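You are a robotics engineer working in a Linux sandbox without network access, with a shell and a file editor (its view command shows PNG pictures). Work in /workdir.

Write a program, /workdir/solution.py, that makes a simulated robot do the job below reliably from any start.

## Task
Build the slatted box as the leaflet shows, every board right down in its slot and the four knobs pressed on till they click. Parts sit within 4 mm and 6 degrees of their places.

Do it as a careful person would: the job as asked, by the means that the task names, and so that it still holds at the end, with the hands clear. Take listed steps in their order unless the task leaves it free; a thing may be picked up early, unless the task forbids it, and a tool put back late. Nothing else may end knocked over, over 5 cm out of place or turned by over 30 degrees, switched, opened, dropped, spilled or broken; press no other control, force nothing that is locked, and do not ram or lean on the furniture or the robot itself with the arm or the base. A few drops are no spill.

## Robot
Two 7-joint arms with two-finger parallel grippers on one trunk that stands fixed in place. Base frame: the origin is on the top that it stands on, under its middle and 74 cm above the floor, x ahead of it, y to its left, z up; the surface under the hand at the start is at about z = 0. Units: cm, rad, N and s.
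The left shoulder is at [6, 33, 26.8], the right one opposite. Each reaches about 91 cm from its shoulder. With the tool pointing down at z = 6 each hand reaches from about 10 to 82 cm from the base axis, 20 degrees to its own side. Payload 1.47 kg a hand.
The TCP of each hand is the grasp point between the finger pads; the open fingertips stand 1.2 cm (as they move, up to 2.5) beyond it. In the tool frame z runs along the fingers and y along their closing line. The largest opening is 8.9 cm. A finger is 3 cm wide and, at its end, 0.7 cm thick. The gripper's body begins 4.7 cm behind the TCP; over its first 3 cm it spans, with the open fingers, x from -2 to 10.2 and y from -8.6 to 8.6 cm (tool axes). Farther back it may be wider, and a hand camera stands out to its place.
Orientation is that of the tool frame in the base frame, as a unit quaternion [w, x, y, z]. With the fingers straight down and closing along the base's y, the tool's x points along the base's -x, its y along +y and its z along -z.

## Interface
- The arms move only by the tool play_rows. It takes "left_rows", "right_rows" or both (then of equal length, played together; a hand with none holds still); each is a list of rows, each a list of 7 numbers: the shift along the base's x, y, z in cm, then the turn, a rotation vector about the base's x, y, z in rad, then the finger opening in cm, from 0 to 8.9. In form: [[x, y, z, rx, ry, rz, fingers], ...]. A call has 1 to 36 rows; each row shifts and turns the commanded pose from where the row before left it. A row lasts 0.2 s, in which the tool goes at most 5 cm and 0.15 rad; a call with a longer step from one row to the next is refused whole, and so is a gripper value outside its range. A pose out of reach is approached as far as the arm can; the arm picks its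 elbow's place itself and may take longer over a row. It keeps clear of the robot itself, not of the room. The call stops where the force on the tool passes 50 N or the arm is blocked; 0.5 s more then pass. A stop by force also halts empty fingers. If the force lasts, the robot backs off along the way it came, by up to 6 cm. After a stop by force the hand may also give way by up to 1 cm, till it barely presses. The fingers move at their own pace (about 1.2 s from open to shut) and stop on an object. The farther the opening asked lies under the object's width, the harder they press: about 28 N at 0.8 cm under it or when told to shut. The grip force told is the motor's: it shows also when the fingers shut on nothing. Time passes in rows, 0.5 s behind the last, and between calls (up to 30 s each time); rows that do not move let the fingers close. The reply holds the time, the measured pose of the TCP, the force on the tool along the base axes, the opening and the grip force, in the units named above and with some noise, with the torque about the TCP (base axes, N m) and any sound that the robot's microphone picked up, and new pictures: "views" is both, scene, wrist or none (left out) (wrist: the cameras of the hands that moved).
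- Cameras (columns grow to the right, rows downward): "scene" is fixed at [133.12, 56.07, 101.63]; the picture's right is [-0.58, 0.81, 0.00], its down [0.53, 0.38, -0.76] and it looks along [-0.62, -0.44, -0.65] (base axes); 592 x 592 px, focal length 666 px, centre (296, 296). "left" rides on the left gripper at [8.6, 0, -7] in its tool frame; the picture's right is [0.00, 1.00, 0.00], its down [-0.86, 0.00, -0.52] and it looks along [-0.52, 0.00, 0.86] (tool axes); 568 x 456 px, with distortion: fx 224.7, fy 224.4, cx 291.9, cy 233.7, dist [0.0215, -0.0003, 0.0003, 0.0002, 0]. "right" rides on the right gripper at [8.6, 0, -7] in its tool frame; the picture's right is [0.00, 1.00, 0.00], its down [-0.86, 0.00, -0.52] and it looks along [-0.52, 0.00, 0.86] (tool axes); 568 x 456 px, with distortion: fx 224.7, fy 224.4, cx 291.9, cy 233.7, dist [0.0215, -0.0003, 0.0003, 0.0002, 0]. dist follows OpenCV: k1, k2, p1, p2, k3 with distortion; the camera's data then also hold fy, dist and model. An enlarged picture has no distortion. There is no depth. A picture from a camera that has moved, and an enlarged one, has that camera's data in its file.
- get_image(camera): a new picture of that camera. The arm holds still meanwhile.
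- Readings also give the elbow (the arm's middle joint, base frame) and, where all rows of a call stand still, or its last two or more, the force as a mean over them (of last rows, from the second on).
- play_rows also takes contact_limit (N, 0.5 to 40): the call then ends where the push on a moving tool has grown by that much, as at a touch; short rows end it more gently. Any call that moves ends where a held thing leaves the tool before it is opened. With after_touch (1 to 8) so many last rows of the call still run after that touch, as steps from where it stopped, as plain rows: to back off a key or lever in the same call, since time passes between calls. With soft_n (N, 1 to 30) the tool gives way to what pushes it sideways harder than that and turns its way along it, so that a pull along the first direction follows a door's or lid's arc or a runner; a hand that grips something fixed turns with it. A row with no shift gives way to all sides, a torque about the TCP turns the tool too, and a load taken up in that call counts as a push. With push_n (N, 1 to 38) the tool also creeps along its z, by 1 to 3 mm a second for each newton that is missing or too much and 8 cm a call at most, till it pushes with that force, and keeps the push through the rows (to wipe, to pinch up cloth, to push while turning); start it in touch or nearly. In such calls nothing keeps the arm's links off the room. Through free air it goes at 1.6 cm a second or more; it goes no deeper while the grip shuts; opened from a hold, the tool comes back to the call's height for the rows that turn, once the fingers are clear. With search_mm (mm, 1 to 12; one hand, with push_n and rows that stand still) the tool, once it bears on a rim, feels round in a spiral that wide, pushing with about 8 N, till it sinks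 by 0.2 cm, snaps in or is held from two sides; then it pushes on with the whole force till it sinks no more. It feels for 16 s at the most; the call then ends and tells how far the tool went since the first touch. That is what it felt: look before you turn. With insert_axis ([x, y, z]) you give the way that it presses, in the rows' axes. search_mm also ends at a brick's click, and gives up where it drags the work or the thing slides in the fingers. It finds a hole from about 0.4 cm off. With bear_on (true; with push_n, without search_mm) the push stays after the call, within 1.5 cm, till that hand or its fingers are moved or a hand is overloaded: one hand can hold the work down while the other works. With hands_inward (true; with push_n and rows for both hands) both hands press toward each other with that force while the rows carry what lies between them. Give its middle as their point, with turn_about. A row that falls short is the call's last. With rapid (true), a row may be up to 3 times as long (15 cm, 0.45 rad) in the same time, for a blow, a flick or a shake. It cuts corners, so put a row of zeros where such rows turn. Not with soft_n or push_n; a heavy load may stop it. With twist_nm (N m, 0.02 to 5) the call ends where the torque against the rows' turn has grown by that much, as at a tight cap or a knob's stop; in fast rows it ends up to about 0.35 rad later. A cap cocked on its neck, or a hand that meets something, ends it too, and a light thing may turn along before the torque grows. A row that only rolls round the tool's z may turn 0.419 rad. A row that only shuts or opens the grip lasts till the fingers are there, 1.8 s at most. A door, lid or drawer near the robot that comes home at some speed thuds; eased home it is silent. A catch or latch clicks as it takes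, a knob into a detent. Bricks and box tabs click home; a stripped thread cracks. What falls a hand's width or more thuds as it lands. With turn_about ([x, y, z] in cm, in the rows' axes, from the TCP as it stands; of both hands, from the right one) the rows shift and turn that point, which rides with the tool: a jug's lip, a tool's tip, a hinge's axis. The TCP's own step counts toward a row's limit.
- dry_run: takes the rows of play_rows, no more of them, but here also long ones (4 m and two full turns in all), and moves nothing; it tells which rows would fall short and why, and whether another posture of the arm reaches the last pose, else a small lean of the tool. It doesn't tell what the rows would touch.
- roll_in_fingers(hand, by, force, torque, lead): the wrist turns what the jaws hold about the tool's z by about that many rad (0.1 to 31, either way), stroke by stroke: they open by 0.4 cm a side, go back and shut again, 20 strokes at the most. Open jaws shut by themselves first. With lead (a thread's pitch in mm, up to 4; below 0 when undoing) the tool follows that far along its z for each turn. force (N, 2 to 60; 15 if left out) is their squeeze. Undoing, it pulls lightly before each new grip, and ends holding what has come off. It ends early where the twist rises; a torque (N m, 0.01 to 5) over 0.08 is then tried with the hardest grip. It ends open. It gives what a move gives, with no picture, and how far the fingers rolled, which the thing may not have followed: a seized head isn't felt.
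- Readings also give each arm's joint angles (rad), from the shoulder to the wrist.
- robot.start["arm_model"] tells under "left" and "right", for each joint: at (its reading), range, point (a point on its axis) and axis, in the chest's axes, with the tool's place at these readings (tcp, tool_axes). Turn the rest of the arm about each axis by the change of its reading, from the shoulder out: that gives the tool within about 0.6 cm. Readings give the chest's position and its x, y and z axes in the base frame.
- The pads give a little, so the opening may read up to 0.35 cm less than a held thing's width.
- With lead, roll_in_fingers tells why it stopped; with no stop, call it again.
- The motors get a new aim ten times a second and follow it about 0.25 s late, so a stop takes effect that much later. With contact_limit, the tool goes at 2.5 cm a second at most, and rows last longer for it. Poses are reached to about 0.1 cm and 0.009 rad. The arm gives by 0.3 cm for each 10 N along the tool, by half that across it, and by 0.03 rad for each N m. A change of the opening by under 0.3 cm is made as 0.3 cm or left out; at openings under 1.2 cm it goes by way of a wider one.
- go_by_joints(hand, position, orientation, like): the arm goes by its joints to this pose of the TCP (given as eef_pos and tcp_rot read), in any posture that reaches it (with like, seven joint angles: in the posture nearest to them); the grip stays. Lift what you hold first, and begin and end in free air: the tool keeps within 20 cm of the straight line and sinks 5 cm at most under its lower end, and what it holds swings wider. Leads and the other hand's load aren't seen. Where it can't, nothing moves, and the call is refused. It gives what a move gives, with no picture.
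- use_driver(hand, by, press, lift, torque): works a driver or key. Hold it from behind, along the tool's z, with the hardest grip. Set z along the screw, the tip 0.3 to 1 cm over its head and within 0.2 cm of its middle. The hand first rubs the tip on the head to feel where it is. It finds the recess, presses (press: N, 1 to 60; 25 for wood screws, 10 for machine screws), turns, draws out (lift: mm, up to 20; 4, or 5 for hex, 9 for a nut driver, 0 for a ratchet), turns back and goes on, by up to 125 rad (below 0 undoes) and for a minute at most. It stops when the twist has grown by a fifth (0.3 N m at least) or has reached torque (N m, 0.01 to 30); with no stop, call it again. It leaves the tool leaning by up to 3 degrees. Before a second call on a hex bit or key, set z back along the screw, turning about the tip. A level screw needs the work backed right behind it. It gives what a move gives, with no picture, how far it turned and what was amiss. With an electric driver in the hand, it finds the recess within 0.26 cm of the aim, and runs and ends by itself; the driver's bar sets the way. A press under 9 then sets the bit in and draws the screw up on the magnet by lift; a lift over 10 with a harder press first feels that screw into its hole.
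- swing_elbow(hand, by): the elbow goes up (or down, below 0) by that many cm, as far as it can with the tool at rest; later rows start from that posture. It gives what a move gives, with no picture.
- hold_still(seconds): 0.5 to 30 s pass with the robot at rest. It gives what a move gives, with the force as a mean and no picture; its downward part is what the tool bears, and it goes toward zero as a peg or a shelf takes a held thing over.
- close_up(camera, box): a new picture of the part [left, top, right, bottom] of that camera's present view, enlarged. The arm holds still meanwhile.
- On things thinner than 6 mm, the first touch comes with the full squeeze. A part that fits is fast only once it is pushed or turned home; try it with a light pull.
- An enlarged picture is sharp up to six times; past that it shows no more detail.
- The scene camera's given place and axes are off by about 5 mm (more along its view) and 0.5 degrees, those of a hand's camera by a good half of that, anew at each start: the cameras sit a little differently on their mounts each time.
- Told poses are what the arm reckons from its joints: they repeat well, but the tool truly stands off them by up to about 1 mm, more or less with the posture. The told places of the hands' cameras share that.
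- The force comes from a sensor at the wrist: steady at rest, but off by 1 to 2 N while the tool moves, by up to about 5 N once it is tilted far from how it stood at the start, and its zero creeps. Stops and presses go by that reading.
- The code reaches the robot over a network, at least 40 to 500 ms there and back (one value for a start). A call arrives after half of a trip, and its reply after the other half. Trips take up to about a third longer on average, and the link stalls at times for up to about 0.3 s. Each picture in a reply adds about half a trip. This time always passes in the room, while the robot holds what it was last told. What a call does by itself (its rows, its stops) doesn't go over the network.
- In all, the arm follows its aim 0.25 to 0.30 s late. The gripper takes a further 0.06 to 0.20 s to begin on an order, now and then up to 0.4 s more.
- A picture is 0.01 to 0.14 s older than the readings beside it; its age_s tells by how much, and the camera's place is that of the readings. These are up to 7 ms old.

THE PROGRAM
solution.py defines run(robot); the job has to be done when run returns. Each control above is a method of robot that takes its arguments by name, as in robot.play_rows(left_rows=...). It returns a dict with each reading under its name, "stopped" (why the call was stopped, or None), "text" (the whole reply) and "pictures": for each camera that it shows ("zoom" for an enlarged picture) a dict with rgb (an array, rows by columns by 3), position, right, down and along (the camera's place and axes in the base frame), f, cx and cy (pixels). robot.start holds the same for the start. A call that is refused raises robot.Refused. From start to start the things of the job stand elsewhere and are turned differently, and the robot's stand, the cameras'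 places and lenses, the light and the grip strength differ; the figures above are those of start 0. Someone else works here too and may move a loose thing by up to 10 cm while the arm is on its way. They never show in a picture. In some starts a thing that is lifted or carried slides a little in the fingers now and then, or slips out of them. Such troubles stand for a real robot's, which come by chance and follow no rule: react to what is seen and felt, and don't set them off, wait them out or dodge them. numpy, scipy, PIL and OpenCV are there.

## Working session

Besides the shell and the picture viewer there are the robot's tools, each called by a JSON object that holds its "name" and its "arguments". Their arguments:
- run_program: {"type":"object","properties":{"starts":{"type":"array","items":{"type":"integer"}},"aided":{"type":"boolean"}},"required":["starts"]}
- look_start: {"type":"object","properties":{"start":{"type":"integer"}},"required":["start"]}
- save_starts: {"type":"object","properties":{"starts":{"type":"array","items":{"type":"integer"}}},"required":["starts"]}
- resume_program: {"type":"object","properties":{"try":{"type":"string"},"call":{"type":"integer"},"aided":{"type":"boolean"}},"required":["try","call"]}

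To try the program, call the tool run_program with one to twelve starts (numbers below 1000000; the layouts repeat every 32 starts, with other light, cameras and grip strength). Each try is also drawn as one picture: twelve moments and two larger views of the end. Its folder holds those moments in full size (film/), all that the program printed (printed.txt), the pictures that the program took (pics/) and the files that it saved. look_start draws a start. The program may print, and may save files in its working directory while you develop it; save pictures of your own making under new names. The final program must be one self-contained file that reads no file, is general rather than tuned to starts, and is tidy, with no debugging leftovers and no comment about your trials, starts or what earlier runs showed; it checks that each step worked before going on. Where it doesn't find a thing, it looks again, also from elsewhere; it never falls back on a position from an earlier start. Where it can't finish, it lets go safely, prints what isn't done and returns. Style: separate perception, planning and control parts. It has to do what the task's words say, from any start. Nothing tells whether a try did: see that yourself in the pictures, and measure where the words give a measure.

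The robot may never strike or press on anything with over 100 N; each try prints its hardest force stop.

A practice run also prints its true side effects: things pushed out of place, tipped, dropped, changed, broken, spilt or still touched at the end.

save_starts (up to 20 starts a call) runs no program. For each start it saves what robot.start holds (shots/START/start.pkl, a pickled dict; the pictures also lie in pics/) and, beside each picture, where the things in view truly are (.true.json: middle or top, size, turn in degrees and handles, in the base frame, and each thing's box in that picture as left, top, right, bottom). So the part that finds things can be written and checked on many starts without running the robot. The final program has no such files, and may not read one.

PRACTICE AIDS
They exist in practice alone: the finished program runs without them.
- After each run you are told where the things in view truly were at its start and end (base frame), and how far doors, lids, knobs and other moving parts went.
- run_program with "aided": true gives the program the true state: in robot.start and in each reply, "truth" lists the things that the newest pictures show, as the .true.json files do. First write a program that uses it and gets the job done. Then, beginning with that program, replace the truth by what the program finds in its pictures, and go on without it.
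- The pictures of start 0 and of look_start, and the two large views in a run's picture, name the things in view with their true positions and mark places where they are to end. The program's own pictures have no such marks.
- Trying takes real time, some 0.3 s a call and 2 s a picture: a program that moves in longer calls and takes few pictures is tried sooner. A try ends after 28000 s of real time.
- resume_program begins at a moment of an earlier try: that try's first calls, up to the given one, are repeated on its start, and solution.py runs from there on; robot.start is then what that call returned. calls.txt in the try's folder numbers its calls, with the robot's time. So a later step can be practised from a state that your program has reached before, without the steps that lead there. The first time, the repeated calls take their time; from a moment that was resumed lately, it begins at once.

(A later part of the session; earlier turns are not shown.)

```bash
cd /workdir && cat src/f_job.py hook.py build.py
```

```text
# ======================================================================================================
# The job
# ======================================================================================================

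class Stuck(Exception):
    """The job can't go on."""


class Builder:
    def __init__(self, robot):
        self.robot = robot
        self.arms = {side: Arm(robot, side) for side in SIDES}
        self.things = []
        self.floor = None
        self.seats = []

    # ---- knowing where things are

    def group(self, thing):
        """The things that stand or move together with this one, the lowest first."""
        base = thing.support or thing
        return [base, *(other for other in self.things if other.support is base)]

    def apart_from(self, things):
        return [thing for thing in self.things if thing not in things]

    def overview(self, lookout):
        views = []
        for side, arm in self.arms.items():
            self.travel(arm, lookout[side], alone=False)
            views.append(arm.look())
        return views

    def survey(self):
        """Finds the floor board, the holders with their parts, the leaflet and the knobs."""
        missing = ["floor", *HOLDERS, "leaflet"]
        for lookout in LOOKOUTS:
            views = self.overview(lookout)
            for kind in list(missing):
                base = Thing(kind, frame())
                group = [base, *(Thing(part, frame(place), PLAIN_POST if part == "post" else None, base)
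                                 for part, place in HOLDERS.get(kind, ()))]
                share, pose = locate(views, group, self.things)[0]
                if share > 0.55:
                    carry_along(group, pose)
                    self.things += group
                    missing.remove(kind)
            if not missing:
                self.floor = next(thing for thing in self.things if thing.kind == "floor")
                self.find_knobs(views)
                return views
        raise Stuck("not found: " + ", ".join(missing))

    def find_knobs(self, views):
        """Takes note of the knobs that stand on the table."""
        self.things = [thing for thing in self.things if thing.kind != "knob" or thing.support]
        knobs = []
        for share, pose in locate(views, [Thing("knob", frame())], self.things, count=10):
            if share > 0.7 and all(np.linalg.norm(pose[:3, 3] - knob.position) > 2 for knob in knobs):
                knobs.append(Thing("knob", frame((*pose[:2, 3], 0))))
        self.things += knobs

    def calibrate(self, arm):
        """Learns how a hand's camera sits on its mount, from views of the floor board from three sides."""
        views = []
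        for turn in (-85, 0, 85):
            self.travel(arm, viewpoint(arm.side, self.floor.position, turn, 21))
            views.append(arm.look([self.floor]))
        fit(views, [self.floor], self.things, (2, 2, 0.02, 0.001, 0.001, 0.2), reach=2.0, calibrate=True)
        return all(agreement([view], [self.floor], self.things) > 0.8 for view in views)

    def track(self, view, thing):
        """Brings the pose of a thing and its group up to date; False if it isn't where it was."""
        group = self.group(thing)
        before = group[0].pose
        carry_along(group, frame((*before[:2, 3], 0), yaw_of(before)))
        fit([view], group, self.things, ON_TABLE, reach=1.2)
        if agreement([view], group, self.things) > 0.7:
            return True
        carry_along(group, before)
        return False

    def search(self, thing):
        """Looks for a thing and its group all over the table."""
        group = self.group(thing)
        for lookout in LOOKOUTS:
            views = self.overview(lookout)
            if group[0].kind == "knob":
                return self.find_knobs(views)
            results = [pose for share, pose in locate(views, group, self.apart_from(group), count=6) if share > 0.65]
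            if results:
                results = [pose for pose in results if np.linalg.norm((pose - results[0])[:2, 3]) < 0.7]
                return carry_along(group, min(results, key=lambda pose: abs(yaw_of(inverse(group[0].pose) @ pose))))
        raise Stuck(f"lost sight of the {group[0].kind}")

    def read_grooves(self, view):
        for post in self.things:
            if post.solids is PLAIN_POST:
                turn = groove_turn(view, post, self.things)
                if turn is not None:
                    post.pose, post.solids = post.pose @ frame(yaw=turn), SHAPES["post"]

    # ---- moving

    def travel(self, arm, goal, alone=True):
        """Takes a hand to a pose at carrying height or above; with `alone` the other makes room first."""
        for other in self.arms.values():
            if alone and other is not arm:
                self.travel(other, RESTS[other.side], alone=False)
        if np.abs(arm.tool - goal)[:3].max() > 0.2:
            stopped = arm.play(route(arm.side, arm.tool, goal, round(arm.opening, 1), self.things, arm.load))
            if stopped:
                raise Stuck(stopped)

    def take(self, transfer):
        """Looks at a part again and takes it; False if the plan has to be made anew."""
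        arm, part, grasp = self.arms[transfer.side], transfer.part, transfer.grasp
        part.pose = part.pose @ frame(yaw=transfer.pick_turn)
        planned = part.pose
        arm.asked_opening = OPENINGS[part.kind]
        self.travel(arm, hover_over(part.pose, grasp, part.support))
        view = arm.look(self.group(part))
        if not self.track(view, part):
            self.search(part)
            return False
        if part.support:
            fit([view], [part], self.things, IN_SLOT, reach=0.5)
        self.read_grooves(view)
        if part.solids is PLAIN_POST:
            self.travel(arm, viewpoint(arm.side, part.position, 0, 22))
            self.read_grooves(arm.look([part]))
            return False
        if part.kind == "knob":
            part.pose = frame((*part.position[:2], 0), yaw_of(planned))
        if np.abs(part.pose - planned)[:3].max() > 1.5 or abs(yaw_of(inverse(planned) @ part.pose)) > 8:
            return False
        hover, goal = hover_over(part.pose, grasp, part.support), part.pose @ grasp
        arm.glide(hover)
        if not arm.feel_to(goal, 6):
            arm.settle(goal, tolerance=0.08)
            arm.grip(0)
            if arm.holds(part.kind):
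                arm.load = (part, inverse(grasp))
                part.support = part.seat = None
                arm.glide(shifted(arm.tool, (hover - goal)[:3, 3]), stride=1.5)
                return True
            arm.grip(OPENINGS[part.kind])
        arm.glide(hover)
        return False

    def aim(self, arm, seat, turn):
        """Looks at the part in the hand and at its seat: the tool's pose with the part seated."""
        part = arm.load[0]
        near = [thing for thing in self.group(self.floor) if thing.kind == "post"
                and np.linalg.norm((thing.pose - seat.pose)[:2, 3]) < 1]
        view = arm.look([part, *(near or [self.floor])] if seat.support else [part])
        fit([view], [part], self.things, IN_HAND, reach=1.0, pivot=arm.tool)
        arm.load = (part, inverse(arm.tool) @ part.pose)
        if seat.support and not self.track(view, seat.support):
            return None
        return seat.pose @ frame(yaw=turn) @ inverse(arm.load[1])

    def insert(self, arm, seat, goal):
        """Lowers the part into its seat; tells how far short of it the tool stopped."""
        part, hold = arm.load
        above = shifted(goal, (0, 0, seat.depth + 0.7))
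        arm.glide(above, stride=1.5)
        skin = np.vstack([solid.corners for solid in part.solids])
        arm.settle(above, apply(hold, skin[skin[:, 2] < 0.1]), 0.06)
        heights = [seat.depth + 0.7]
        while heights[-1] > -0.7:
            heights.append(heights[-1] - (0.5 if 1.0 < heights[-1] < seat.depth - 0.8 else 0.2))
        arm.play([shifted(arm.tool, (0, 0, height - heights[0])) for height in heights[1:]], contact_limit=7)
        if seat.kind == "knob" and seat.support and arm.tool[2, 3] - goal[2, 3] < 0.6:
            arm.feel_to(shifted(arm.tool, (0, 0, -1.6)), 25, stride=0.1)
        return arm.tool[2, 3] - goal[2, 3]

    def put(self, arm, seat):
        part, grasp = arm.load[0], inverse(arm.load[1])
        cost, turn = best_turn(arm.side, part.kind, grasp, seat.pose, seat.support, seat.turns, self.apart_from([part]))
        self.travel(arm, hover_over(seat.pose @ frame(yaw=turn), grasp, seat.support))
        for attempt in range(3):
            goal = self.aim(arm, seat, turn)
            if goal is None:
                raise Stuck("floor moved")
            if seat.pose[2, 3] + seat.depth < 5 and seat.support:
                arm.glide(shifted(goal, (0, 0, seat.depth + 2.5)))
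                goal = self.aim(arm, seat, turn)
                if goal is None:
                    raise Stuck("floor moved")
            if self.insert(arm, seat, goal) < 0.35:
                break
            arm.glide(shifted(arm.tool, (0, 0, CARRY_HEIGHT - part.position[2])))
        else:
            raise Stuck("doesn't go in")
        arm.load = None
        part.pose, part.support, part.seat = seat.pose @ frame(yaw=turn), seat.support, seat
        arm.grip(OPENINGS[part.kind])
        arm.glide(shifted(arm.tool, (0, 0, CARRY_HEIGHT - part.position[2])))
        view = arm.look(self.group(part))
        self.track(view, part)

    def do_step(self, kind):
        seats = [seat for seat in self.seats if seat.kind == kind]
        for _ in range(6 * len(seats)):
            free = [seat for seat in seats if all(thing.seat is not seat for thing in self.things)]
            if not free:
                return
            parts = [thing for thing in self.things if thing.kind == kind and thing.seat not in seats]
            transfer = next_transfer(self.things, parts, free)
            if not transfer:
                raise Stuck(f"no way to bring a {kind} to its place")
            if self.take(transfer):
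                self.put(self.arms[transfer.side], transfer.seat)
        raise Stuck(f"too many attempts at a {kind}")

    def build(self):
        self.survey()
        self.seats = [Seat(kind, place, self.floor, depth, SYMMETRY[kind])
                      for kind, depth, places in STEPS for place in places]
        for arm in reversed(self.arms.values()):
            if not self.calibrate(arm):
                raise Stuck("calibration")
        for kind, _, _ in STEPS:
            self.do_step(kind)
        for turn in (-60, 60):
            arm = self.arms["right"]
            self.travel(arm, viewpoint(arm.side, self.floor.position + (0, 0, 6), turn, 26))
            self.track(arm.look(self.group(self.floor)), self.floor)
        self.travel(arm, RESTS[arm.side])


def run(robot):
    try:
        Builder(robot).build()
    except Stuck as reason:
        print("Not done:", reason)
# ---- development hook (not part of the final program)
import pickle as _pk, time as _time, traceback as _tb, zlib as _zl
_LOG = open('log.txt', 'w'); _CALLS = []; _STATE = {'truth': [], 'n': 0}
def _log(*a):
    print(*a, file=_LOG, flush=True)
def _r(a, n=2): return np.round(np.asarray(a, float), n).tolist()
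_NAMES = {'floor': 'mortised floor board', 'post': 'corner post', 'green slat': 'side slat', 'cream slat': 'side slat', 'end board': 'end board', 'divider': 'divider board', 'knob': 'post knob'}
_HT = {'floor': 1.8, 'post': 11.5, 'green slat': 4.6, 'cream slat': 4.6, 'end board': 9.2, 'divider': 9.2, 'knob': 2.3}
def _err(t):
    c = [q for q in _STATE['truth'] if q['name'] == _NAMES.get(t.kind)]
    if not c: return ''
    mid = apply(t.pose, (0, 0, _HT[t.kind] / 2))
    q = min(c, key=lambda q: np.linalg.norm(np.array(q['centre']) - mid))
    e = (mid - q['centre']) @ t.pose[:3, :3]
    return ' ERR(own axes) %s yaw %.1f tilt %s/%.1f' % (_r(e), wrap(2 * (yaw_of(t.pose) - q['yaw'])) / 2 if t.kind != 'knob' else 0, q['tilt'], lean_of(t.pose))
class _Spy:
    def __init__(s, robot): s._r = robot; s.start = robot.start; s.Refused = robot.Refused
    def __getattr__(s, name):
        f = getattr(s._r, name)
        def call(**kw):
            rep = f(**kw); _STATE['n'] += 1
            if rep.get('pictures') and 'truth' in rep: _STATE['truth'] = rep['truth']
            keep = dict(rep); keep['pictures'] = {k: dict(v, rgb=cv2.imencode('.png', v['rgb'])[1]) for k, v in rep.get('pictures', {}).items()}
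            _CALLS.append((name, kw, keep))
            side = 'left' if 'left_rows' in kw or kw.get('hand') == 'left' else 'right'
            if side + '_eef_pos' in rep:
                rows = np.array(kw.get(side + '_rows', [[0] * 7]))
                extra = [l for l in rep['text'].split('\n') if not l.startswith(('t:', 'left_', 'right_', 'chest', 'left joints', 'right joints', 'truth', 'TRUTH'))]
                _log(' #%d t=%.1f %s %dx%s g%.1f %s -> %s F%s T%s op %.2f/%.0f el%s %s' % (_STATE['n'], rep['t'], side[0], len(rows), _r(rows[:, :3].sum(0)), rows[-1, 6], {k: v for k, v in kw.items() if 'rows' not in k} or '', rep[side + '_eef_pos'], rep[side + '_wrist_force'], rep[side + '_torque'], rep[side + '_opening'], rep[side + '_finger_force'], _r(rep[side + '_elbow'], 0), ' | '.join(extra)[:400]))
            else: _log(' #%d %s %s' % (_STATE['n'], name, kw))
            return rep
        return call
_fit0, _loc0, _agr0, _nt0, _gt0 = fit, locate, agreement, next_transfer, groove_turn
def fit(views, things, scene, spread, reach=1.0, pivot=None, calibrate=False):
    before = things[0].pose.copy(); _fit0(views, things, scene, spread, reach, pivot, calibrate)
    if not _STATE.get('quiet'):
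        ref = before if pivot is None else pivot
        d = inverse(ref) @ things[0].pose @ inverse(before) @ ref
        due, met = outline_met(views, things, scene)
        _log('   fit %s(%d)%s moved %s rot %s met %.0f/%.0f=%.2f at %s %.1f%s' % (things[0].kind, len(things), ' in hand' if pivot is not None else '', _r(d[:3, 3]), _r(np.degrees(turn_between(np.eye(4), d))), met, due, met / max(due, 1e-6), _r(things[0].position), yaw_of(things[0].pose), _err(things[0])))
        if calibrate: _log('   mount', _r(views[0].camera.mount[:3, 3]), _r(np.degrees(turn_between(np.eye(4), views[0].camera.mount))), [round(_agr0([v], things, scene), 2) for v in views])
def locate(views, things, others, count=4):
    _STATE['quiet'] = True; res = _loc0(views, things, others, count); _STATE['quiet'] = False
    _log('   locate', things[0].kind, [(round(float(a), 2), _r(p[:2, 3], 1), round(yaw_of(p))) for a, p in res[:6]]); return res
def next_transfer(*a):
    t = _nt0(*a)
    if t: _log('PLAN %s %s %s -> %s tilt %.0f grasp %s cost %.1f' % (t.side, t.part.kind, _r(t.part.position, 1), _r(t.seat.pose[:3, 3], 1), tilt_of(t.grasp), _r(t.grasp[:3, 3], 1), t.cost))
    return t
def groove_turn(view, post, scene):
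    r = _gt0(view, post, scene)
    c = [q for q in _STATE['truth'] if q['name'] == 'corner post' and np.linalg.norm(np.array(q['centre'][:2]) - post.position[:2]) < 2]
    _log('   grooves', r, 'yaw', None if r is None else round(wrap(yaw_of(post.pose) + r)), 'truth', [q['yaw'] for q in c]); return r
_run0 = run
def run(robot):
    t0 = _time.time()
    try: _run0(_Spy(robot))
    except Exception: _log(_tb.format_exc()); print(_tb.format_exc()[-600:])
    finally:
        if not _STATE.get('replay'): _pk.dump((robot.start, _CALLS), open('calls.pkl', 'wb'))
        print('calls', len(_CALLS), 'real', round(_time.time() - t0))
import glob,sys
src=''.join(open(f).read() for f in sorted(glob.glob('/workdir/src/[a-y]_*.py')))
open('/workdir/core.py','w').write(src)
extra=''.join('\n\n'+open(f).read() for f in sys.argv[1:] if f!='-')
if len(sys.argv)>1: open('/workdir/solution.py','w').write(src+extra)
```

```bash
cd /workdir && ls runs runs/* | head -80; cat t11.py; cat dv.py | head -60
```

```text
runs:
002_start1
004_start5
005_start5
006_start1
007_start3
008_start5

runs/002_start1:
pics

runs/004_start5:
calls.txt
film
film.png
pics
printed.txt
solution.py

runs/005_start5:
S.pkl
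calls.txt
film
film.png
pics
printed.txt
solution.py
x_01_panel.png
x_02_panel.png
x_03_panel.png
x_04_panel.png
x_05_panel.png
x_06_panel.png
x_07_panel.png
x_08_panel.png
x_09_panel.png
x_10_posts.png
x_11_posts.png
x_12_post.png
x_13_post.png
x_14_post.png
x_15_post.png
x_16_posts.png
x_17_posts.png
x_18_boards.png
x_19_boards.png
x_20_boards.png
x_21_boards.png
x_22_floor.png
x_23_floor.png
x_24_floor.png
x_25_floor.png
x_26_slats.png
x_27_slats.png
x_28_slats.png
x_29_slats.png
x_30_knob.png

runs/006_start1:
S.pkl
calls.txt
film
film.png
pics
printed.txt
solution.py
x_00_post_hand.png
x_01_post.png
x_02_post.png
x_03_gripper.png
x_04_divider_hand.png
x_05_divider.png
x_06_divider.png
x_07_end_hand.png
x_08_end.png
x_09_end.png
x_10_slat_hand.png
x_11_slat.png
x_12_slat.png
x_13_knob_hand.png
import pickle,numpy as np
from scipy.spatial.transform import Rotation as R
st,C=pickle.load(open('runs/008_start5/calls.pkl','rb'))
for i in (161,220,221):
    n,kw,r=C[i-1]; print(i,[k for k in r]); print(r['text'][:900]); print()
print([t for t in C[161][2].get('truth',[]) if t['name']=='side slat'])
Q=lambda q:R.from_quat([*q[1:],q[0]])
aim={s:np.array(st[s+'_eef_pos']) for s in('left','right')}; rot={s:Q(st[s+'_tcp_rot']) for s in aim}
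E=[]
for i,(n,kw,r) in enumerate(C):
    if n!='play_rows': continue
    s='left' if 'left_rows' in kw else 'right'; rows=np.array(kw[s+'_rows']); m=np.array(r[s+'_eef_pos'])
    a0=aim[s].copy(); aim[s]=aim[s]+rows[:,:3].sum(0)
    for w in rows: rot[s]=R.from_rotvec(w[3:6])*rot[s]
    if r['stopped']:
        if 'line' in r['stopped']:
            d=aim[s]-a0; d/=np.linalg.norm(d); aim[s]=a0+d*((m-a0)@d)
        else: aim[s]=m; rot[s]=Q(r[s+'_tcp_rot'])
    e=np.r_[m-aim[s],np.degrees((Q(r[s+'_tcp_rot'])*rot[s].inv()).as_rotvec())]; E.append(e)
    if i%4==0 or i>215: print(i+1,s,np.round(e,2),'stop' if r['stopped'] else '')
E=np.array(E)[:-8]; print(E.mean(0).round(3),E.std(0).round(3))
from core import *
import core, pickle, time
import stats
def undist(c):
    c=dict(c)
    if 'dist' in c:
        K=np.array([[c['f'],0,c['cx']-.5],[0,c['fy'],c['cy']-.5],[0,0,1]]); K2=K.copy(); K2[1,1]=c['f']
        c['rgb']=cv2.undistort(c['rgb'],K,np.array(c['dist']),None,K2)
    return c
def tool_of(r,h):
    T=np.eye(4); q=r[h+'_tcp_rot']; T[:3,:3]=Rotation.from_quat([*q[1:],q[0]]).as_matrix(); T[:3,3]=r[h+'_eef_pos']; return T
def hand_of(r,h): return Thing('hand',tool_of(r,h),hand_shape(r[h+'_opening']))
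def draw(view,things,scene,scale=1,reach=0.12):
    im=cv2.resize(view.rgb[:,:,::-1].astype(np.uint8),None,fx=scale,fy=scale,interpolation=cv2.INTER_CUBIC)
    for t in things:
        for e in outline(view,t,scene):
            tg,ok=find_edge(view,e,reach); px=view.project(e.points)[0]
            for a,o in zip(px,ok):
                cv2.circle(im,tuple(int(v) for v in np.round((a+.5)*scale-.5)),1 if scale>1 else 0,(255,0,0) if o else (0,0,255),-1)
    return im
def rack(kind):
    R={'post holder':[('post',(x,y,1.0)) for x in(-3.1,3.1) for y in(-3.1,3.1)],
       'board holder':[('end board',(0,-4.3,.8)),('divider',(0,0,.8)),('end board',(0,4.3,.8))],
       'slat holder':[('cream slat',(0,6.3,.5)),('green slat',(0,2.1,.5)),('cream slat',(0,-2.1,.5)),('green slat',(0,-6.3,.5))]}.get(kind,[])
    return [Thing(kind,frame())]+[Thing(k,frame(p)) for k,p in R]
```

```bash
cd /workdir && tail -32 runs/008_start5/log.txt | cut -c1-330; tail -20 runs/008_start5/calls.txt | cut -c1-200; cat runs/008_start5/printed.txt
```

```text
   fit floor(12) moved [-0.02, -0.02, 0.2] rot [-0.12, 0.01, -0.07] met 296/329=0.90 at [50.1, -7.44, 0.2] 89.3 ERR(own axes) [0.06, -0.0, 0.2] yaw 0.3 tilt 0/0.1
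PLAN right knob [31.7, -58.9, 0.0] -> [56.4, 3.2, 11.4] tilt 0 grasp [0.0, 0.0, 2.7] cost 0.1
 #211 t=507.2 r 20x[-11.93, -54.62, -1.33] g4.4  -> [31.65, -58.92, 17.68] F[0.0, 1.1, 0.2] T[-0.17, 0.0, 0.01] op 4.39/0 el[2.0, -32.0, 56.0] 
 #212 close_up {'camera': 'right', 'box': [234, 142, 348, 233]}
   fit knob(1) moved [0.14, 0.13, 0.03] rot [-0.0, -0.01, 0.08] met 10/10=1.00 at [31.91, -58.92, 0.03] -44.9 ERR(own axes) [0.02, -0.01, -0.02] yaw 0.0 tilt 0/0.0
 #213 t=508.7 r 3x[0.26, -0.0, 0.02] g4.4  -> [31.9, -58.89, 17.68] F[0.2, 1.0, 0.3] T[-0.16, 0.02, 0.0] op 4.39/0 el[2.0, -32.0, 56.0] 
 #214 t=515.4 r 30x[0.01, -0.03, -14.98] g4.4 {'contact_limit': 6} -> [31.94, -58.88, 2.72] F[0.1, 0.6, 0.5] T[-0.1, 0.0, 0.01] op 4.39/0 el[12.0, -38.0, 55.0] 
 #215 t=516.9 r 1x[0.0, 0.0, 0.0] g0.0  -> [31.9, -58.86, 2.63] F[-0.1, 0.8, 0.7] T[-0.12, -0.02, 0.01] op 2.88/28 el[12.0, -38.0, 55.0] 
 #216 t=520.1 r 13x[0.0, 0.0, 15.0] g0.0  -> [31.92, -58.89, 17.7] F[-0.1, 1.0, 0.4] T[-0.16, -0.02, 0.01] op 2.88/28 el[2.0, -33.0, 56.0] 
 #217 t=525.3 r 22x[24.48, 62.08, 0.0] g0.0  -> [56.5, 3.29, 17.66] F[0.2, 0.9, 0.7] T[-0.15, 0.04, 0.02] op 2.88/28 el[25.0, -25.0, 48.0] 
 #218 close_up {'camera': 'right', 'box': [187, 169, 395, 336]}
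   fit knob(1) in hand moved [0.16, -0.02, -0.3] rot [0.02, 0.1, 0.0] met 8/10=0.76 at [56.64, 3.38, 15.26] 29.2 ERR(own axes) [0.07, 0.05, 0.21] yaw 0.0 tilt 0/0.3
   fit floor(12) moved [-0.05, -0.05, 0.17] rot [-0.02, -0.0, -0.06] met 103/123=0.84 at [50.15, -7.49, 0.17] 89.3 ERR(own axes) [0.01, -0.05, 0.17] yaw 0.3 tilt 0/0.0
 #219 t=527.7 r 4x[-0.15, -0.25, -2.29] g0.0  -> [56.32, 3.06, 15.43] F[0.2, 1.1, 0.4] T[-0.16, 0.02, 0.01] op 2.88/28 el[25.0, -25.0, 48.0] 
 #220 t=530.6 r 12x[0.0, 0.0, -2.4] g0.0 {'contact_limit': 7} -> [56.42, 3.09, 13.99] F[0.0, 0.8, 1.2] T[-0.13, 0.0, 0.0] op 2.88/27 el[25.0, -25.0, 48.0] stopped in row 11 (right hand): the force on the tool changed by as much as was asked; the commanded pose now lies on the row's line, as far along as the tool got
 #221 t=534.4 r 16x[0.0, 0.0, -1.6] g0.0 {'contact_limit': 25} -> [56.53, 3.24, 13.69] F[-2.9, -1.4, 17.9] T[-0.13, 0.14, 0.01] op 2.88/28 el[25.0, -25.0, 48.0] 
 #222 t=536.1 r 1x[0.0, 0.0, 0.0] g4.4  -> [56.51, 3.21, 13.7] F[0.2, 0.9, 0.2] T[-0.14, 0.03, 0.01] op 4.44/0 el[25.0, -25.0, 48.0] 
 #223 t=537.6 r 4x[0.0, 0.0, 3.63] g4.4  -> [56.3, 3.06, 16.03] F[0.1, 0.9, 0.3] T[-0.15, 0.0, -0.01] op 4.44/0 el[25.0, -25.0, 48.0] 
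 #224 close_up {'camera': 'right', 'box': [191, 154, 533, 429]}
   fit floor(13) moved [0.04, -0.04, 0.18] rot [-0.0, 0.05, 0.08] met 206/246=0.84 at [50.18, -7.45, 0.18] 89.4 ERR(own axes) [0.05, -0.08, 0.18] yaw 0.4 tilt 0/0.1
PLAN right knob [34.6, -25.9, 0.0] -> [43.9, -18.1, 11.4] tilt 0 grasp [0.0, 0.0, 2.7] cost 0.0
 #225 t=542.5 r 13x[-21.66, -28.97, 1.67] g4.4  -> [34.56, -25.91, 17.7] F[0.3, 1.1, 0.6] T[-0.18, 0.03, 0.0] op 4.44/0 el[-6.0, -32.0, 54.0] 
 #226 close_up {'camera': 'right', 'box': [237, 142, 350, 233]}
   fit knob(1) moved [-0.32, 0.15, 0.03] rot [0.0, -0.01, -0.6] met 10/10=1.00 at [34.28, -25.85, 0.03] 14.4 ERR(own axes) [-0.0, 0.05, -0.02] yaw 0.0 tilt 0/0.0
 #227 t=544.0 r 3x[-0.28, 0.06, 0.0] g4.4  -> [34.38, -25.81, 17.7] F[0.1, 1.0, 0.2] T[-0.16, 0.0, 0.02] op 4.44/0 el[-6.0, -32.0, 54.0] 
 #228 t=550.9 r 31x[-0.1, -0.04, -15.0] g4.4 {'contact_limit': 6} -> [34.32, -25.88, 2.84] F[0.1, 0.9, 0.3] T[-0.16, 0.01, 0.01] op 4.44/0 el[7.0, -32.0, 56.0] 
 #229 t=552.3 r 1x[0.0, 0.0, 0.0] g0.0  -> [34.31, -25.89, 2.85] F[0.1, 0.9, 0.3] T[-0.15, 0.01, 0.02] op 2.88/28 el[7.0, -32.0, 56.0] 
 #230 t=555.6 r 13x[0.0, 0.0, 15.0] g0.0  -> [34.28, -25.83, 17.8] F[0.1, 0.9, 0.3] T[-0.15, 0.03, 0.0] op 2.88/28 el[-6.0, -32.0, 54.0] 
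 #231 t=557.5 r 6x[9.58, 7.76, -0.1] g0.0  -> [43.94, -17.97, 17.7] F[0.2, 1.1, 0.6] T[-0.15, 0.01, 0.01] op 2.88/28 el[6.0, -31.0, 56.0] 
 #232 close_up {'camera': 'right', 'box': [188, 170, 394, 336]}
   fit knob(1) in hand moved [0.06, -0.01, -0.07] rot [0.01, -0.02, 0.0] met 8/10=0.81 at [44.01, -17.95, 15.07] 14.5 ERR(own axes) [0.11, 0.03, 0.22] yaw 0.0 tilt 0/0.2
   fit floor(13) moved [-0.01, 0.1, 0.06] rot [-0.03, -0.02, -0.05] met 24/53=0.45 at [50.08, -7.46, 0.06] 89.3 ERR(own axes) [0.04, 0.02, 0.06] yaw 0.3 tilt 0/0.0
213 508.7 s play_rows
214 515.4 s play_rows
215 516.9 s play_rows
216 520.1 s play_rows
217 525.3 s play_rows
218 525.5 s close_up
219 527.7 s play_rows
220 530.6 s play_rows
221 534.4 s play_rows
222 536.1 s play_rows
223 537.6 s play_rows
224 537.7 s close_up
225 542.5 s play_rows
226 542.6 s close_up
227 544.0 s play_rows
228 550.9 s play_rows
229 552.3 s play_rows
230 555.6 s play_rows
231 557.5 s play_rows
232 557.7 s close_up
Not done: floor moved
calls 232 real 713
```

```bash
cd /workdir && cat > exp1.py <<'EOF'
import numpy as np
def show(tag, r):
    extra = [l for l in r['text'].split('\n') if not l.startswith(('t:', 'left_', 'right_', 'chest', 'truth', 'TRUTH'))]
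    print(tag, r['t'], r['right_eef_pos'], r['right_wrist_force'], r['right_torque'], r['right_opening'], [k for k in r if not k.startswith(('left_','right_','chest'))], extra)
def run(robot):
    show('start', robot.start)
    for i in range(16):
        r = robot.play_rows(right_rows=[[0,0,-0.1,0,0,0,0]]*2+[[0,0,0,0,0,0,0]]*2)
        show('step%d'%i, r)
        if r['right_wrist_force'][2] > 36: break
    r = robot.close_up(camera='right', box=[187,169,395,336])
    print([t for t in r.get('truth',[]) if 'knob' in t['name']])
EOF
cp exp1.py solution.py
```

```text
(no output)
```

{"name": "resume_program", "arguments": {"try": "008_start5", "call": 220, "aided": true}}

```text
start 5: the program ran to its end; ended at 554 s after 17 calls; force stops 0; side effects: sc post0 is still touched; sc knob0 is still touched; picture: runs/009_start5/film.png
truly, at the start (base frame, cm): mortised floor board middle [50.1, -7.5, 0.9], turned 89.0 degrees; corner post middle [54.6, 25.3, 6.8], turned 170.0 degrees; corner post middle [55.6, 31.4, 6.8], turned 80.0 degrees; corner post middle [49.5, 32.4, 6.8], turned 170.0 degrees; corner post middle [48.4, 26.3, 6.8], turned -100.0 degrees; side slat middle [56.1, -39.6, 2.8], turned 93.0 degrees; side slat middle [64.5, -39.2, 2.8], turned 93.0 degrees; side slat middle [60.3, -39.4, 2.8], turned 93.0 degrees; side slat middle [51.9, -39.8, 2.8], turned 93.0 degrees; end board middle [44.5, 10.8, 5.4], turned 180.0 degrees; end board middle [44.6, 19.4, 5.4], turned 180.0 degrees; divider board middle [44.6, 15.1, 5.4], turned 180.0 degrees; post knob middle [31.9, -58.9, 1.2], turned 145.0 degrees; post knob middle [39.7, -39.3, 1.2], turned -156.0 degrees; post knob middle [23.1, -27.5, 1.2], turned -146.0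 degrees; post knob middle [34.3, -25.9, 1.2], turned -9.0 degrees
truly, at the end (base frame, cm): mortised floor board middle [50.1, -7.4, 1.0], turned 89.0 degrees; corner post middle [56.7, 3.4, 6.4], turned 178.0 degrees; corner post middle [56.3, -18.2, 6.4], turned 89.0 degrees; corner post middle [43.9, -18.0, 6.5], turned -1.0 degrees; corner post middle [44.2, 3.4, 6.5], turned -91.0 degrees; side slat middle [56.7, -7.6, 4.1], turned -91.0 degrees; side slat middle [64.6, -39.7, 2.8], turned 93.0 degrees; side slat middle [43.7, -7.3, 4.3], turned -91.0 degrees; side slat middle [56.8, -7.6, 8.7], turned -91.0 degrees; end board middle [50.0, -18.4, 6.5], turned 179.0 degrees; end board middle [50.4, 3.7, 6.5], turned 180.0 degrees; divider board middle [50.2, -7.4, 5.3], turned 179.0 degrees; post knob middle [56.9, 3.6, 12.5], turned -147.0 degrees; post knob middle [39.7, -39.3, 1.2], turned -156.0 degrees; post knob middle [23.1, -27.5, 1.2], turned -146.0 degrees; post knob middle [34.3, -25.9, 1.2], turned -9.0 degrees
e tool's z of: [3.142, -3.665]"]
step8 543.7 [56.56, 3.28, 13.7] [-3.4, -1.2, 20.7] [-0.17, 0.21, 0.04] 2.88 ['stopped', 'text', 't', "right joints allow a turn about the tool's z of", 'truth', 'pictures'] ["right joints allow a turn about the tool's z of: [3.142, -3.665]"]
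step9 545.2 [56.63, 3.31, 13.71] [-3.5, -1.7, 22.6] [-0.19, 0.16, 0.01] 2.88 ['stopped', 'text', 't', "right joints allow a turn about the tool's z of", 'truth', 'pictures'] ["right joints allow a turn about the tool's z of: [3.142, -3.665]"]
step10 546.7 [56.66, 3.35, 13.71] [-3.8, -2.2, 25.3] [-0.23, 0.18, 0.01] 2.88 ['stopped', 'text', 't', "right joints allow a turn about the tool's z of", 'truth', 'pictures'] ["right joints allow a turn about the tool's z of: [3.142, -3.665]"]
step11 548.1 [56.67, 3.36, 13.71] [-3.9, -2.4, 27.7] [-0.21, 0.2, 0.0] 2.83 ['stopped', 'text', 't', "right joints allow a turn about the tool's z of", 'truth', 'pictures'] ["right joints allow a turn about the tool's z of: [3.142, -3.665]"]
step12 549.6 [56.73, 3.42, 13.71] [-4.0, -2.6, 30.1] [-0.24, 0.22, -0.01] 2.83 ['stopped', 'text', 't', "right joints allow a turn about the tool's z of", 'truth', 'pictures'] ["right joints allow a turn about the tool's z of: [3.142, -3.665]"]
step13 551.1 [56.78, 3.46, 13.72] [-4.7, -2.4, 33.3] [-0.24, 0.23, 0.0] 2.83 ['stopped', 'text', 't', "right joints allow a turn about the tool's z of", 'truth', 'pictures'] ["right joints allow a turn about the tool's z of: [3.316, -3.665]"]
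step14 552.5 [56.82, 3.47, 13.75] [-4.5, -2.5, 34.9] [-0.21, 0.28, -0.01] 2.83 ['stopped', 'text', 't', "right joints allow a turn about the tool's z of", 'truth', 'pictures'] ["right joints allow a turn about the tool's z of: [3.316, -3.665]"]
step15 554.0 [56.9, 3.54, 13.75] [-4.9, -2.8, 37.3] [-0.2, 0.28, -0.01] 2.83 ['stopped', 'text', 't', "right joints allow a turn about the tool's z of", 'truth', 'pictures'] ["right joints allow a turn about the tool's z of: [3.316, -3.665]"]
[{'name': 'post knob', 'centre': [56.9, 3.6, 12.5], 'size': [2.9, 2.9, 2.3], 'yaw': -147.0, 'tilt': 0, 'foot_top_z': [11.4, 13.7]}, {'name': 'post knob', 'centre': [39.7, -39.3, 1.2], 'size': [2.9, 2.9, 2.3], 'yaw': -156.0, 'tilt': 0, 'foot_top_z': [0.0, 2.3]}, {'name': 'post knob', 'centre': [23.1, -27.5, 1.2], 'size': [2.9, 2.9, 2.3], 'yaw': -146.0, 'tilt': 0, 'foot_top_z': [0.0, 2.3]}, {'name': 'post knob', 'centre': [34.3, -25.9, 1.2], 'size': [2.9, 2.9, 2.3], 'yaw': -9.0, 'tilt': 0, 'foot_top_z': [0.0, 2.3]}]
```

```bash
cd /workdir && cut -c1-120 runs/009_start5/printed.txt | head -20
```

```text
start 530.6 [56.4, 3.1, 13.99] [0.0, 0.8, 1.2] [-0.13, 0.0, 0.0] 2.88 ['stopped', 'text', 't', "right joints allow a tur
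step0 532.0 [56.37, 3.05, 13.98] [-0.4, 0.6, 3.9] [-0.15, 0.03, 0.0] 2.88 ['stopped', 'text', 't', "right joints allow a
step1 533.5 [56.36, 3.08, 13.98] [-0.3, 0.3, 6.1] [-0.18, 0.01, 0.0] 2.88 ['stopped', 'text', 't', "right joints allow a
step2 535.0 [56.4, 3.09, 13.97] [-1.3, 0.2, 8.8] [-0.19, 0.03, 0.0] 2.88 ['stopped', 'text', 't', "right joints allow a 
step3 536.4 [56.46, 3.15, 13.96] [-1.3, -0.3, 11.2] [-0.14, 0.02, 0.01] 2.83 ['stopped', 'text', 't', "right joints allo
step4 537.9 [56.45, 3.13, 13.82] [-1.0, 0.1, 11.5] [-0.13, 0.05, 0.02] 2.83 ['stopped', 'text', 't', "right joints allow
step5 539.4 [56.43, 3.15, 13.7] [-1.5, -0.2, 12.6] [-0.13, 0.11, 0.02] 2.88 ['stopped', 'text', 't', "right joints allow
step6 540.8 [56.47, 3.2, 13.71] [-2.3, -0.6, 15.4] [-0.17, 0.16, 0.03] 2.88 ['stopped', 'text', 't', "right joints allow
step7 542.3 [56.48, 3.2, 13.71] [-2.9, -0.8, 17.9] [-0.17, 0.18, 0.02] 2.88 ['stopped', 'text', 't', "right joints allow
step8 543.7 [56.56, 3.28, 13.7] [-3.4, -1.2, 20.7] [-0.17, 0.21, 0.04] 2.88 ['stopped', 'text', 't', "right joints allow
step9 545.2 [56.63, 3.31, 13.71] [-3.5, -1.7, 22.6] [-0.19, 0.16, 0.01] 2.88 ['stopped', 'text', 't', "right joints allo
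step10 546.7 [56.66, 3.35, 13.71] [-3.8, -2.2, 25.3] [-0.23, 0.18, 0.01] 2.88 ['stopped', 'text', 't', "right joints all
step11 548.1 [56.67, 3.36, 13.71] [-3.9, -2.4, 27.7] [-0.21, 0.2, 0.0] 2.83 ['stopped', 'text', 't', "right joints allow
step12 549.6 [56.73, 3.42, 13.71] [-4.0, -2.6, 30.1] [-0.24, 0.22, -0.01] 2.83 ['stopped', 'text', 't', "right joints al
step13 551.1 [56.78, 3.46, 13.72] [-4.7, -2.4, 33.3] [-0.24, 0.23, 0.0] 2.83 ['stopped', 'text', 't', "right joints allo
step14 552.5 [56.82, 3.47, 13.75] [-4.5, -2.5, 34.9] [-0.21, 0.28, -0.01] 2.83 ['stopped', 'text', 't', "right joints al
step15 554.0 [56.9, 3.54, 13.75] [-4.9, -2.8, 37.3] [-0.2, 0.28, -0.01] 2.83 ['stopped', 'text', 't', "right joints allo
[{'name': 'post knob', 'centre': [56.9, 3.6, 12.5], 'size': [2.9, 2.9, 2.3], 'yaw': -147.0, 'tilt': 0, 'foot_top_z': [11
```

View /workdir/runs/009_start5/film.png

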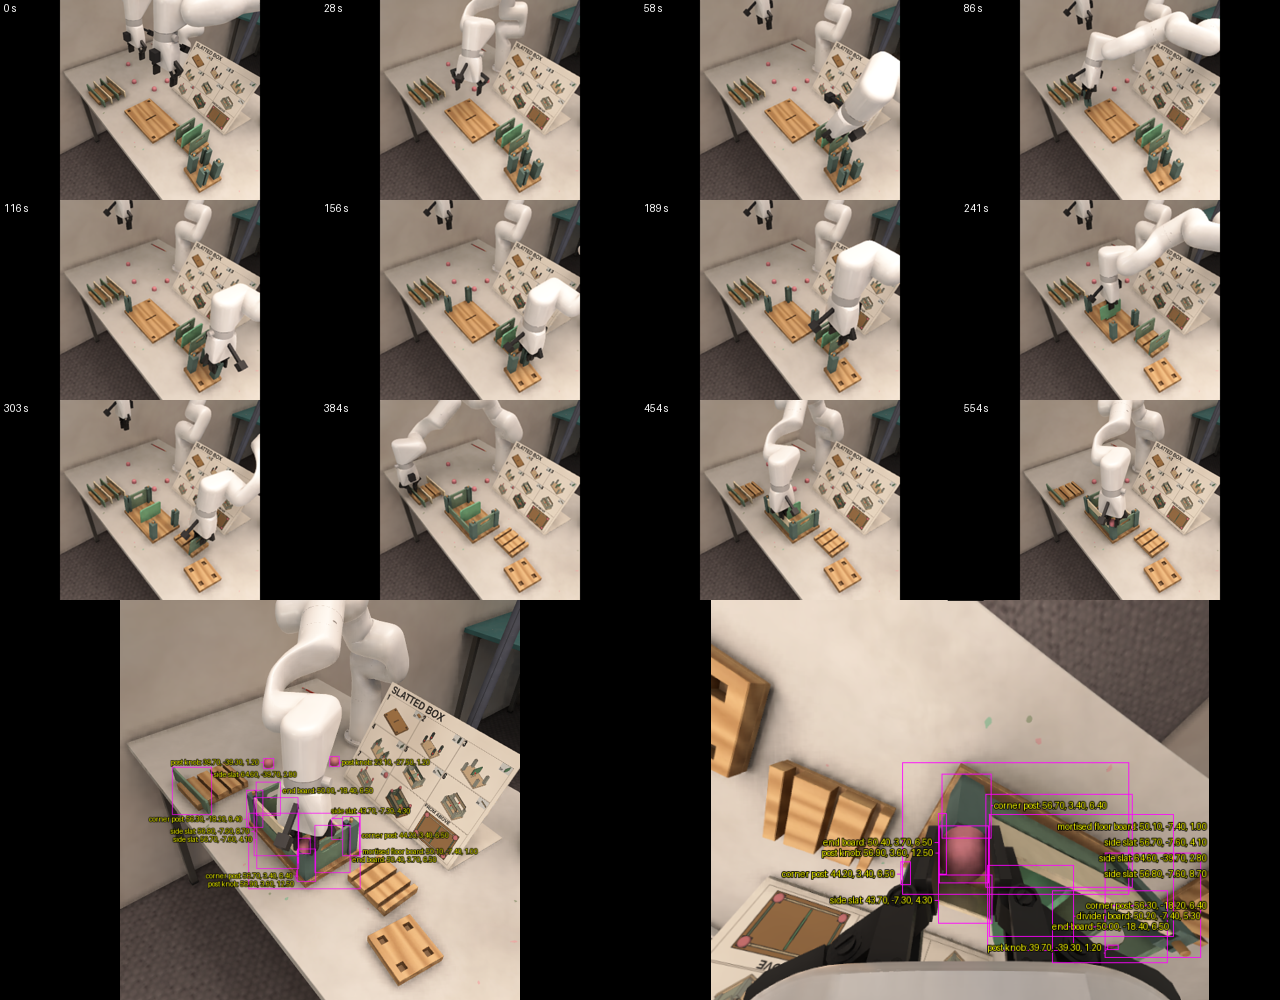

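```bash
cd /workdir && cat > exp1.py <<'EOF'
import numpy as np
def show(tag, r):
    extra = [l for l in r['text'].split('\n') if not l.startswith(('t:', 'left_', 'right_', 'chest', 'truth', 'TRUTH', 'right joints'))]
    print(tag, r['t'], r['right_eef_pos'], r['right_wrist_force'], r['right_torque'], r['right_opening'], [k for k in r if not k.startswith(('left_','right','chest','stopped','text','t','pictures'))], extra)
def knob(robot):
    r = robot.close_up(camera='right', box=[187,169,395,336])
    print([(t['centre'],t['foot_top_z'],t['tilt']) for t in r.get('truth',[]) if t['name'] in('post knob','corner post') and t['centre'][0]>55 and t['centre'][1]>0])
def run(robot):
    show('start', robot.start); knob(robot)
    show('open', robot.play_rows(right_rows=[[0,0,0,0,0,0,4.4]])); knob(robot)
    show('up', robot.play_rows(right_rows=[[0,0,1,0,0,0,4.4]]*3))
    show('shut', robot.play_rows(right_rows=[[0,0,0,0,0,0,0]]))
    show('touch', robot.play_rows(right_rows=[[0,0,-0.2,0,0,0,0]]*10, contact_limit=5)); knob(robot)
    for i in range(16):
        r = robot.play_rows(right_rows=[[0,0,-0.1,0,0,0,0]]*2+[[0,0,0,0,0,0,0]]*2)
        show('step%d'%i, r)
        if r['right_wrist_force'][2] > 36: break
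    knob(robot)
    show('up', robot.play_rows(right_rows=[[0,0,1,0,0,0,0]]*6)); knob(robot)
EOF
cp exp1.py solution.py
```

```text
(no output)
```

{"name": "resume_program", "arguments": {"try": "008_start5", "call": 220, "aided": true}}

```text
start 5: the program ran to its end; ended at 562 s after 25 calls; force stops 0; side effects: none; picture: runs/010_start5/film.png
truly, at the start (base frame, cm): mortised floor board middle [50.1, -7.5, 0.9], turned 89.0 degrees; corner post middle [54.6, 25.3, 6.8], turned 170.0 degrees; corner post middle [55.6, 31.4, 6.8], turned 80.0 degrees; corner post middle [49.5, 32.4, 6.8], turned 170.0 degrees; corner post middle [48.4, 26.3, 6.8], turned -100.0 degrees; side slat middle [56.1, -39.6, 2.8], turned 93.0 degrees; side slat middle [64.5, -39.2, 2.8], turned 93.0 degrees; side slat middle [60.3, -39.4, 2.8], turned 93.0 degrees; side slat middle [51.9, -39.8, 2.8], turned 93.0 degrees; end board middle [44.5, 10.8, 5.4], turned 180.0 degrees; end board middle [44.6, 19.4, 5.4], turned 180.0 degrees; divider board middle [44.6, 15.1, 5.4], turned 180.0 degrees; post knob middle [31.9, -58.9, 1.2], turned 145.0 degrees; post knob middle [39.7, -39.3, 1.2], turned -156.0 degrees; post knob middle [23.1, -27.5, 1.2], turned -146.0 degrees; post knob middle [34.3, -25.9, 1.2], turned -9.0 degrees
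truly, at the end (base frame, cm): mortised floor board middle [50.1, -7.4, 0.9], turned 89.0 degrees; corner post middle [56.5, 3.2, 6.4], turned 179.0 degrees; corner post middle [56.2, -18.2, 6.4], turned 89.0 degrees; corner post middle [43.8, -18.0, 6.4], turned -1.0 degrees; corner post middle [44.1, 3.4, 6.4], turned -91.0 degrees; side slat middle [56.6, -7.6, 4.1], turned -91.0 degrees; side slat middle [64.6, -39.7, 2.8], turned 93.0 degrees; side slat middle [43.6, -7.3, 4.1], turned -91.0 degrees; side slat middle [56.6, -7.6, 8.7], turned -91.0 degrees; end board middle [49.9, -18.4, 6.4], turned 179.0 degrees; end board middle [50.3, 3.5, 6.4], turned 179.0 degrees; divider board middle [50.1, -7.4, 5.2], turned 179.0 degrees; post knob middle [56.5, 3.2, 12.4], turned -141.0 degrees; post knob middle [39.7, -39.3, 1.2], turned -156.0 degrees; post knob middle [23.1, -27.5, 1.2], turned -146.0 degrees; post knob middle [34.3, -25.9, 1.2], turned -9.0 degrees
start 530.6 [56.4, 3.1, 13.99] [0.0, 0.8, 1.2] [-0.13, 0.0, 0.0] 2.88 ['arm_model'] ["stopped in row 11 (right hand): the force on the tool changed by as much as was asked; the commanded pose now lies on the row's line, as far along as the tool got"]
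[([56.4, 3.1, 6.4], [0.6, 12.1], 0), ([56.5, 3.1, 12.5], [11.3, 13.6], 0)]
open 532.1 [56.35, 3.03, 13.99] [0.3, 0.9, 0.5] [-0.13, 0.03, 0.0] 4.37 [] []
[([56.4, 3.1, 6.4], [0.6, 12.1], 0), ([56.4, 3.1, 12.5], [11.3, 13.6], 0)]
up 533.6 [56.32, 3.0, 16.96] [0.0, 0.5, 0.1] [-0.09, -0.01, 0.01] 4.37 [] []
shut 535.2 [56.29, 3.06, 17.01] [0.0, 0.8, 0.4] [-0.12, -0.01, 0.0] 0.0 [] []
touch 537.5 [56.37, 3.09, 16.04] [0.2, 1.1, 1.0] [-0.16, 0.02, 0.0] 0.0 [] ["stopped in row 8 (right hand): the force on the tool changed by as much as was asked; the commanded pose now lies on the row's line, as far along as the tool got"]
[([56.4, 3.1, 6.4], [0.6, 12.1], 0), ([56.5, 3.1, 12.5], [11.3, 13.6], 0)]
step0 539.2 [56.37, 3.09, 16.03] [0.0, 0.7, 3.4] [-0.14, 0.04, 0.0] 0.0 [] []
step1 540.7 [56.38, 3.09, 16.02] [-0.2, 0.8, 6.0] [-0.16, 0.04, 0.0] 0.0 [] []
step2 542.2 [56.44, 3.09, 16.04] [-0.8, 0.3, 8.7] [-0.18, 0.05, 0.0] 0.0 [] []
step3 543.6 [56.47, 3.12, 16.04] [-1.2, -0.1, 11.3] [-0.21, 0.07, 0.0] 0.0 [] []
step4 545.1 [56.44, 3.19, 16.04] [-1.6, -0.7, 13.9] [-0.2, 0.07, 0.0] 0.0 [] []
step5 546.6 [56.52, 3.2, 16.02] [-1.9, -0.9, 16.2] [-0.21, 0.08, 0.0] 0.0 [] []
step6 548.0 [56.6, 3.28, 15.98] [-2.0, -1.0, 17.2] [-0.23, 0.09, 0.0] 0.0 ['heard'] ['heard: snap']
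step7 549.5 [56.61, 3.31, 15.98] [-1.9, -1.3, 19.4] [-0.23, 0.15, 0.0] 0.0 [] []
step8 551.0 [56.63, 3.31, 15.98] [-2.2, -1.4, 21.8] [-0.25, 0.14, 0.02] 0.0 [] []
step9 552.4 [56.67, 3.36, 15.96] [-2.5, -1.7, 24.3] [-0.26, 0.16, 0.04] 0.0 [] []
step10 553.9 [56.72, 3.34, 15.96] [-2.7, -2.0, 26.8] [-0.25, 0.16, 0.04] 0.0 [] []
step11 555.3 [56.74, 3.37, 15.95] [-3.0, -2.2, 29.2] [-0.26, 0.14, 0.03] 0.0 [] []
step12 556.8 [56.83, 3.35, 15.96] [-3.2, -2.3, 31.6] [-0.27, 0.16, 0.03] 0.0 [] []
step13 558.3 [56.87, 3.41, 15.98] [-3.4, -2.5, 34.1] [-0.31, 0.16, 0.03] 0.0 [] []
step14 559.7 [56.91, 3.41, 15.98] [-3.5, -2.7, 36.4] [-0.3, 0.16, 0.03] 0.0 [] []
[([56.7, 3.3, 6.4], [0.6, 12.2], 3), ([57.0, 3.4, 12.4], [11.2, 13.6], 3)]
up 561.8 [56.26, 3.08, 19.06] [0.3, 1.0, 0.2] [-0.16, 0.05, 0.0] 0.0 [] []
[([56.5, 3.2, 6.4], [0.6, 12.1], 0), ([56.5, 3.2, 12.4], [11.2, 13.5], 0)]
```

```bash
cd /workdir && cut -c1-260 runs/010_start5/printed.txt
```

```text
start 530.6 [56.4, 3.1, 13.99] [0.0, 0.8, 1.2] [-0.13, 0.0, 0.0] 2.88 ['arm_model'] ["stopped in row 11 (right hand): the force on the tool changed by as much as was asked; the commanded pose now lies on the row's line, as far along as the tool got"]
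[([56.4, 3.1, 6.4], [0.6, 12.1], 0), ([56.5, 3.1, 12.5], [11.3, 13.6], 0)]
open 532.1 [56.35, 3.03, 13.99] [0.3, 0.9, 0.5] [-0.13, 0.03, 0.0] 4.37 [] []
[([56.4, 3.1, 6.4], [0.6, 12.1], 0), ([56.4, 3.1, 12.5], [11.3, 13.6], 0)]
up 533.6 [56.32, 3.0, 16.96] [0.0, 0.5, 0.1] [-0.09, -0.01, 0.01] 4.37 [] []
shut 535.2 [56.29, 3.06, 17.01] [0.0, 0.8, 0.4] [-0.12, -0.01, 0.0] 0.0 [] []
touch 537.5 [56.37, 3.09, 16.04] [0.2, 1.1, 1.0] [-0.16, 0.02, 0.0] 0.0 [] ["stopped in row 8 (right hand): the force on the tool changed by as much as was asked; the commanded pose now lies on the row's line, as far along as the tool got"]
[([56.4, 3.1, 6.4], [0.6, 12.1], 0), ([56.5, 3.1, 12.5], [11.3, 13.6], 0)]
step0 539.2 [56.37, 3.09, 16.03] [0.0, 0.7, 3.4] [-0.14, 0.04, 0.0] 0.0 [] []
step1 540.7 [56.38, 3.09, 16.02] [-0.2, 0.8, 6.0] [-0.16, 0.04, 0.0] 0.0 [] []
step2 542.2 [56.44, 3.09, 16.04] [-0.8, 0.3, 8.7] [-0.18, 0.05, 0.0] 0.0 [] []
step3 543.6 [56.47, 3.12, 16.04] [-1.2, -0.1, 11.3] [-0.21, 0.07, 0.0] 0.0 [] []
step4 545.1 [56.44, 3.19, 16.04] [-1.6, -0.7, 13.9] [-0.2, 0.07, 0.0] 0.0 [] []
step5 546.6 [56.52, 3.2, 16.02] [-1.9, -0.9, 16.2] [-0.21, 0.08, 0.0] 0.0 [] []
step6 548.0 [56.6, 3.28, 15.98] [-2.0, -1.0, 17.2] [-0.23, 0.09, 0.0] 0.0 ['heard'] ['heard: snap']
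step7 549.5 [56.61, 3.31, 15.98] [-1.9, -1.3, 19.4] [-0.23, 0.15, 0.0] 0.0 [] []
step8 551.0 [56.63, 3.31, 15.98] [-2.2, -1.4, 21.8] [-0.25, 0.14, 0.02] 0.0 [] []
step9 552.4 [56.67, 3.36, 15.96] [-2.5, -1.7, 24.3] [-0.26, 0.16, 0.04] 0.0 [] []
step10 553.9 [56.72, 3.34, 15.96] [-2.7, -2.0, 26.8] [-0.25, 0.16, 0.04] 0.0 [] []
step11 555.3 [56.74, 3.37, 15.95] [-3.0, -2.2, 29.2] [-0.26, 0.14, 0.03] 0.0 [] []
step12 556.8 [56.83, 3.35, 15.96] [-3.2, -2.3, 31.6] [-0.27, 0.16, 0.03] 0.0 [] []
step13 558.3 [56.87, 3.41, 15.98] [-3.4, -2.5, 34.1] [-0.31, 0.16, 0.03] 0.0 [] []
step14 559.7 [56.91, 3.41, 15.98] [-3.5, -2.7, 36.4] [-0.3, 0.16, 0.03] 0.0 [] []
[([56.7, 3.3, 6.4], [0.6, 12.2], 3), ([57.0, 3.4, 12.4], [11.2, 13.6], 3)]
up 561.8 [56.26, 3.08, 19.06] [0.3, 1.0, 0.2] [-0.16, 0.05, 0.0] 0.0 [] []
[([56.5, 3.2, 6.4], [0.6, 12.1], 0), ([56.5, 3.2, 12.4], [11.2, 13.5], 0)]
```

```bash
cd /workdir && python - <<'EOF'
s=open('exp1.py').read()
s=s[:s.index('def run')]+'''def run(robot):
    show('open', robot.play_rows(right_rows=[[0,0,0,0,0,0,4.4]]))
    show('up', robot.play_rows(right_rows=[[0,0,1,0,0,0,4.4]]*3))
    show('shut', robot.play_rows(right_rows=[[0,0,0,0,0,0,0]]))
    show('touch', robot.play_rows(right_rows=[[0,0,-0.2,0,0,0,0]]*10, contact_limit=5))
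    for f in (14,22,30):
        try: show('push%d'%f, robot.play_rows(right_rows=[[0,0,0,0,0,0,0]]*6, push_n=f, insert_axis=[0,0,-1]))
        except robot.Refused as e:
            print('refused', e); show('push%d'%f, robot.play_rows(right_rows=[[0,0,0,0,0,0,0]]*6, push_n=f))
        knob(robot)
    show('still', robot.play_rows(right_rows=[[0,0,0,0,0,0,0]]*2))
    show('up', robot.play_rows(right_rows=[[0,0,1,0,0,0,0]]*3)); knob(robot)
    show('far', robot.play_rows(right_rows=[[0,0,3,0,0,0,0]]*3+[[3,3,0,0,0,0,0]]*8))
    show('back', robot.play_rows(right_rows=[[-3,-3,0,0,0,0,0]]*8))
'''
open('exp1.py','w').write(s)
EOF
cp exp1.py solution.py
```

```text
(no output)
```

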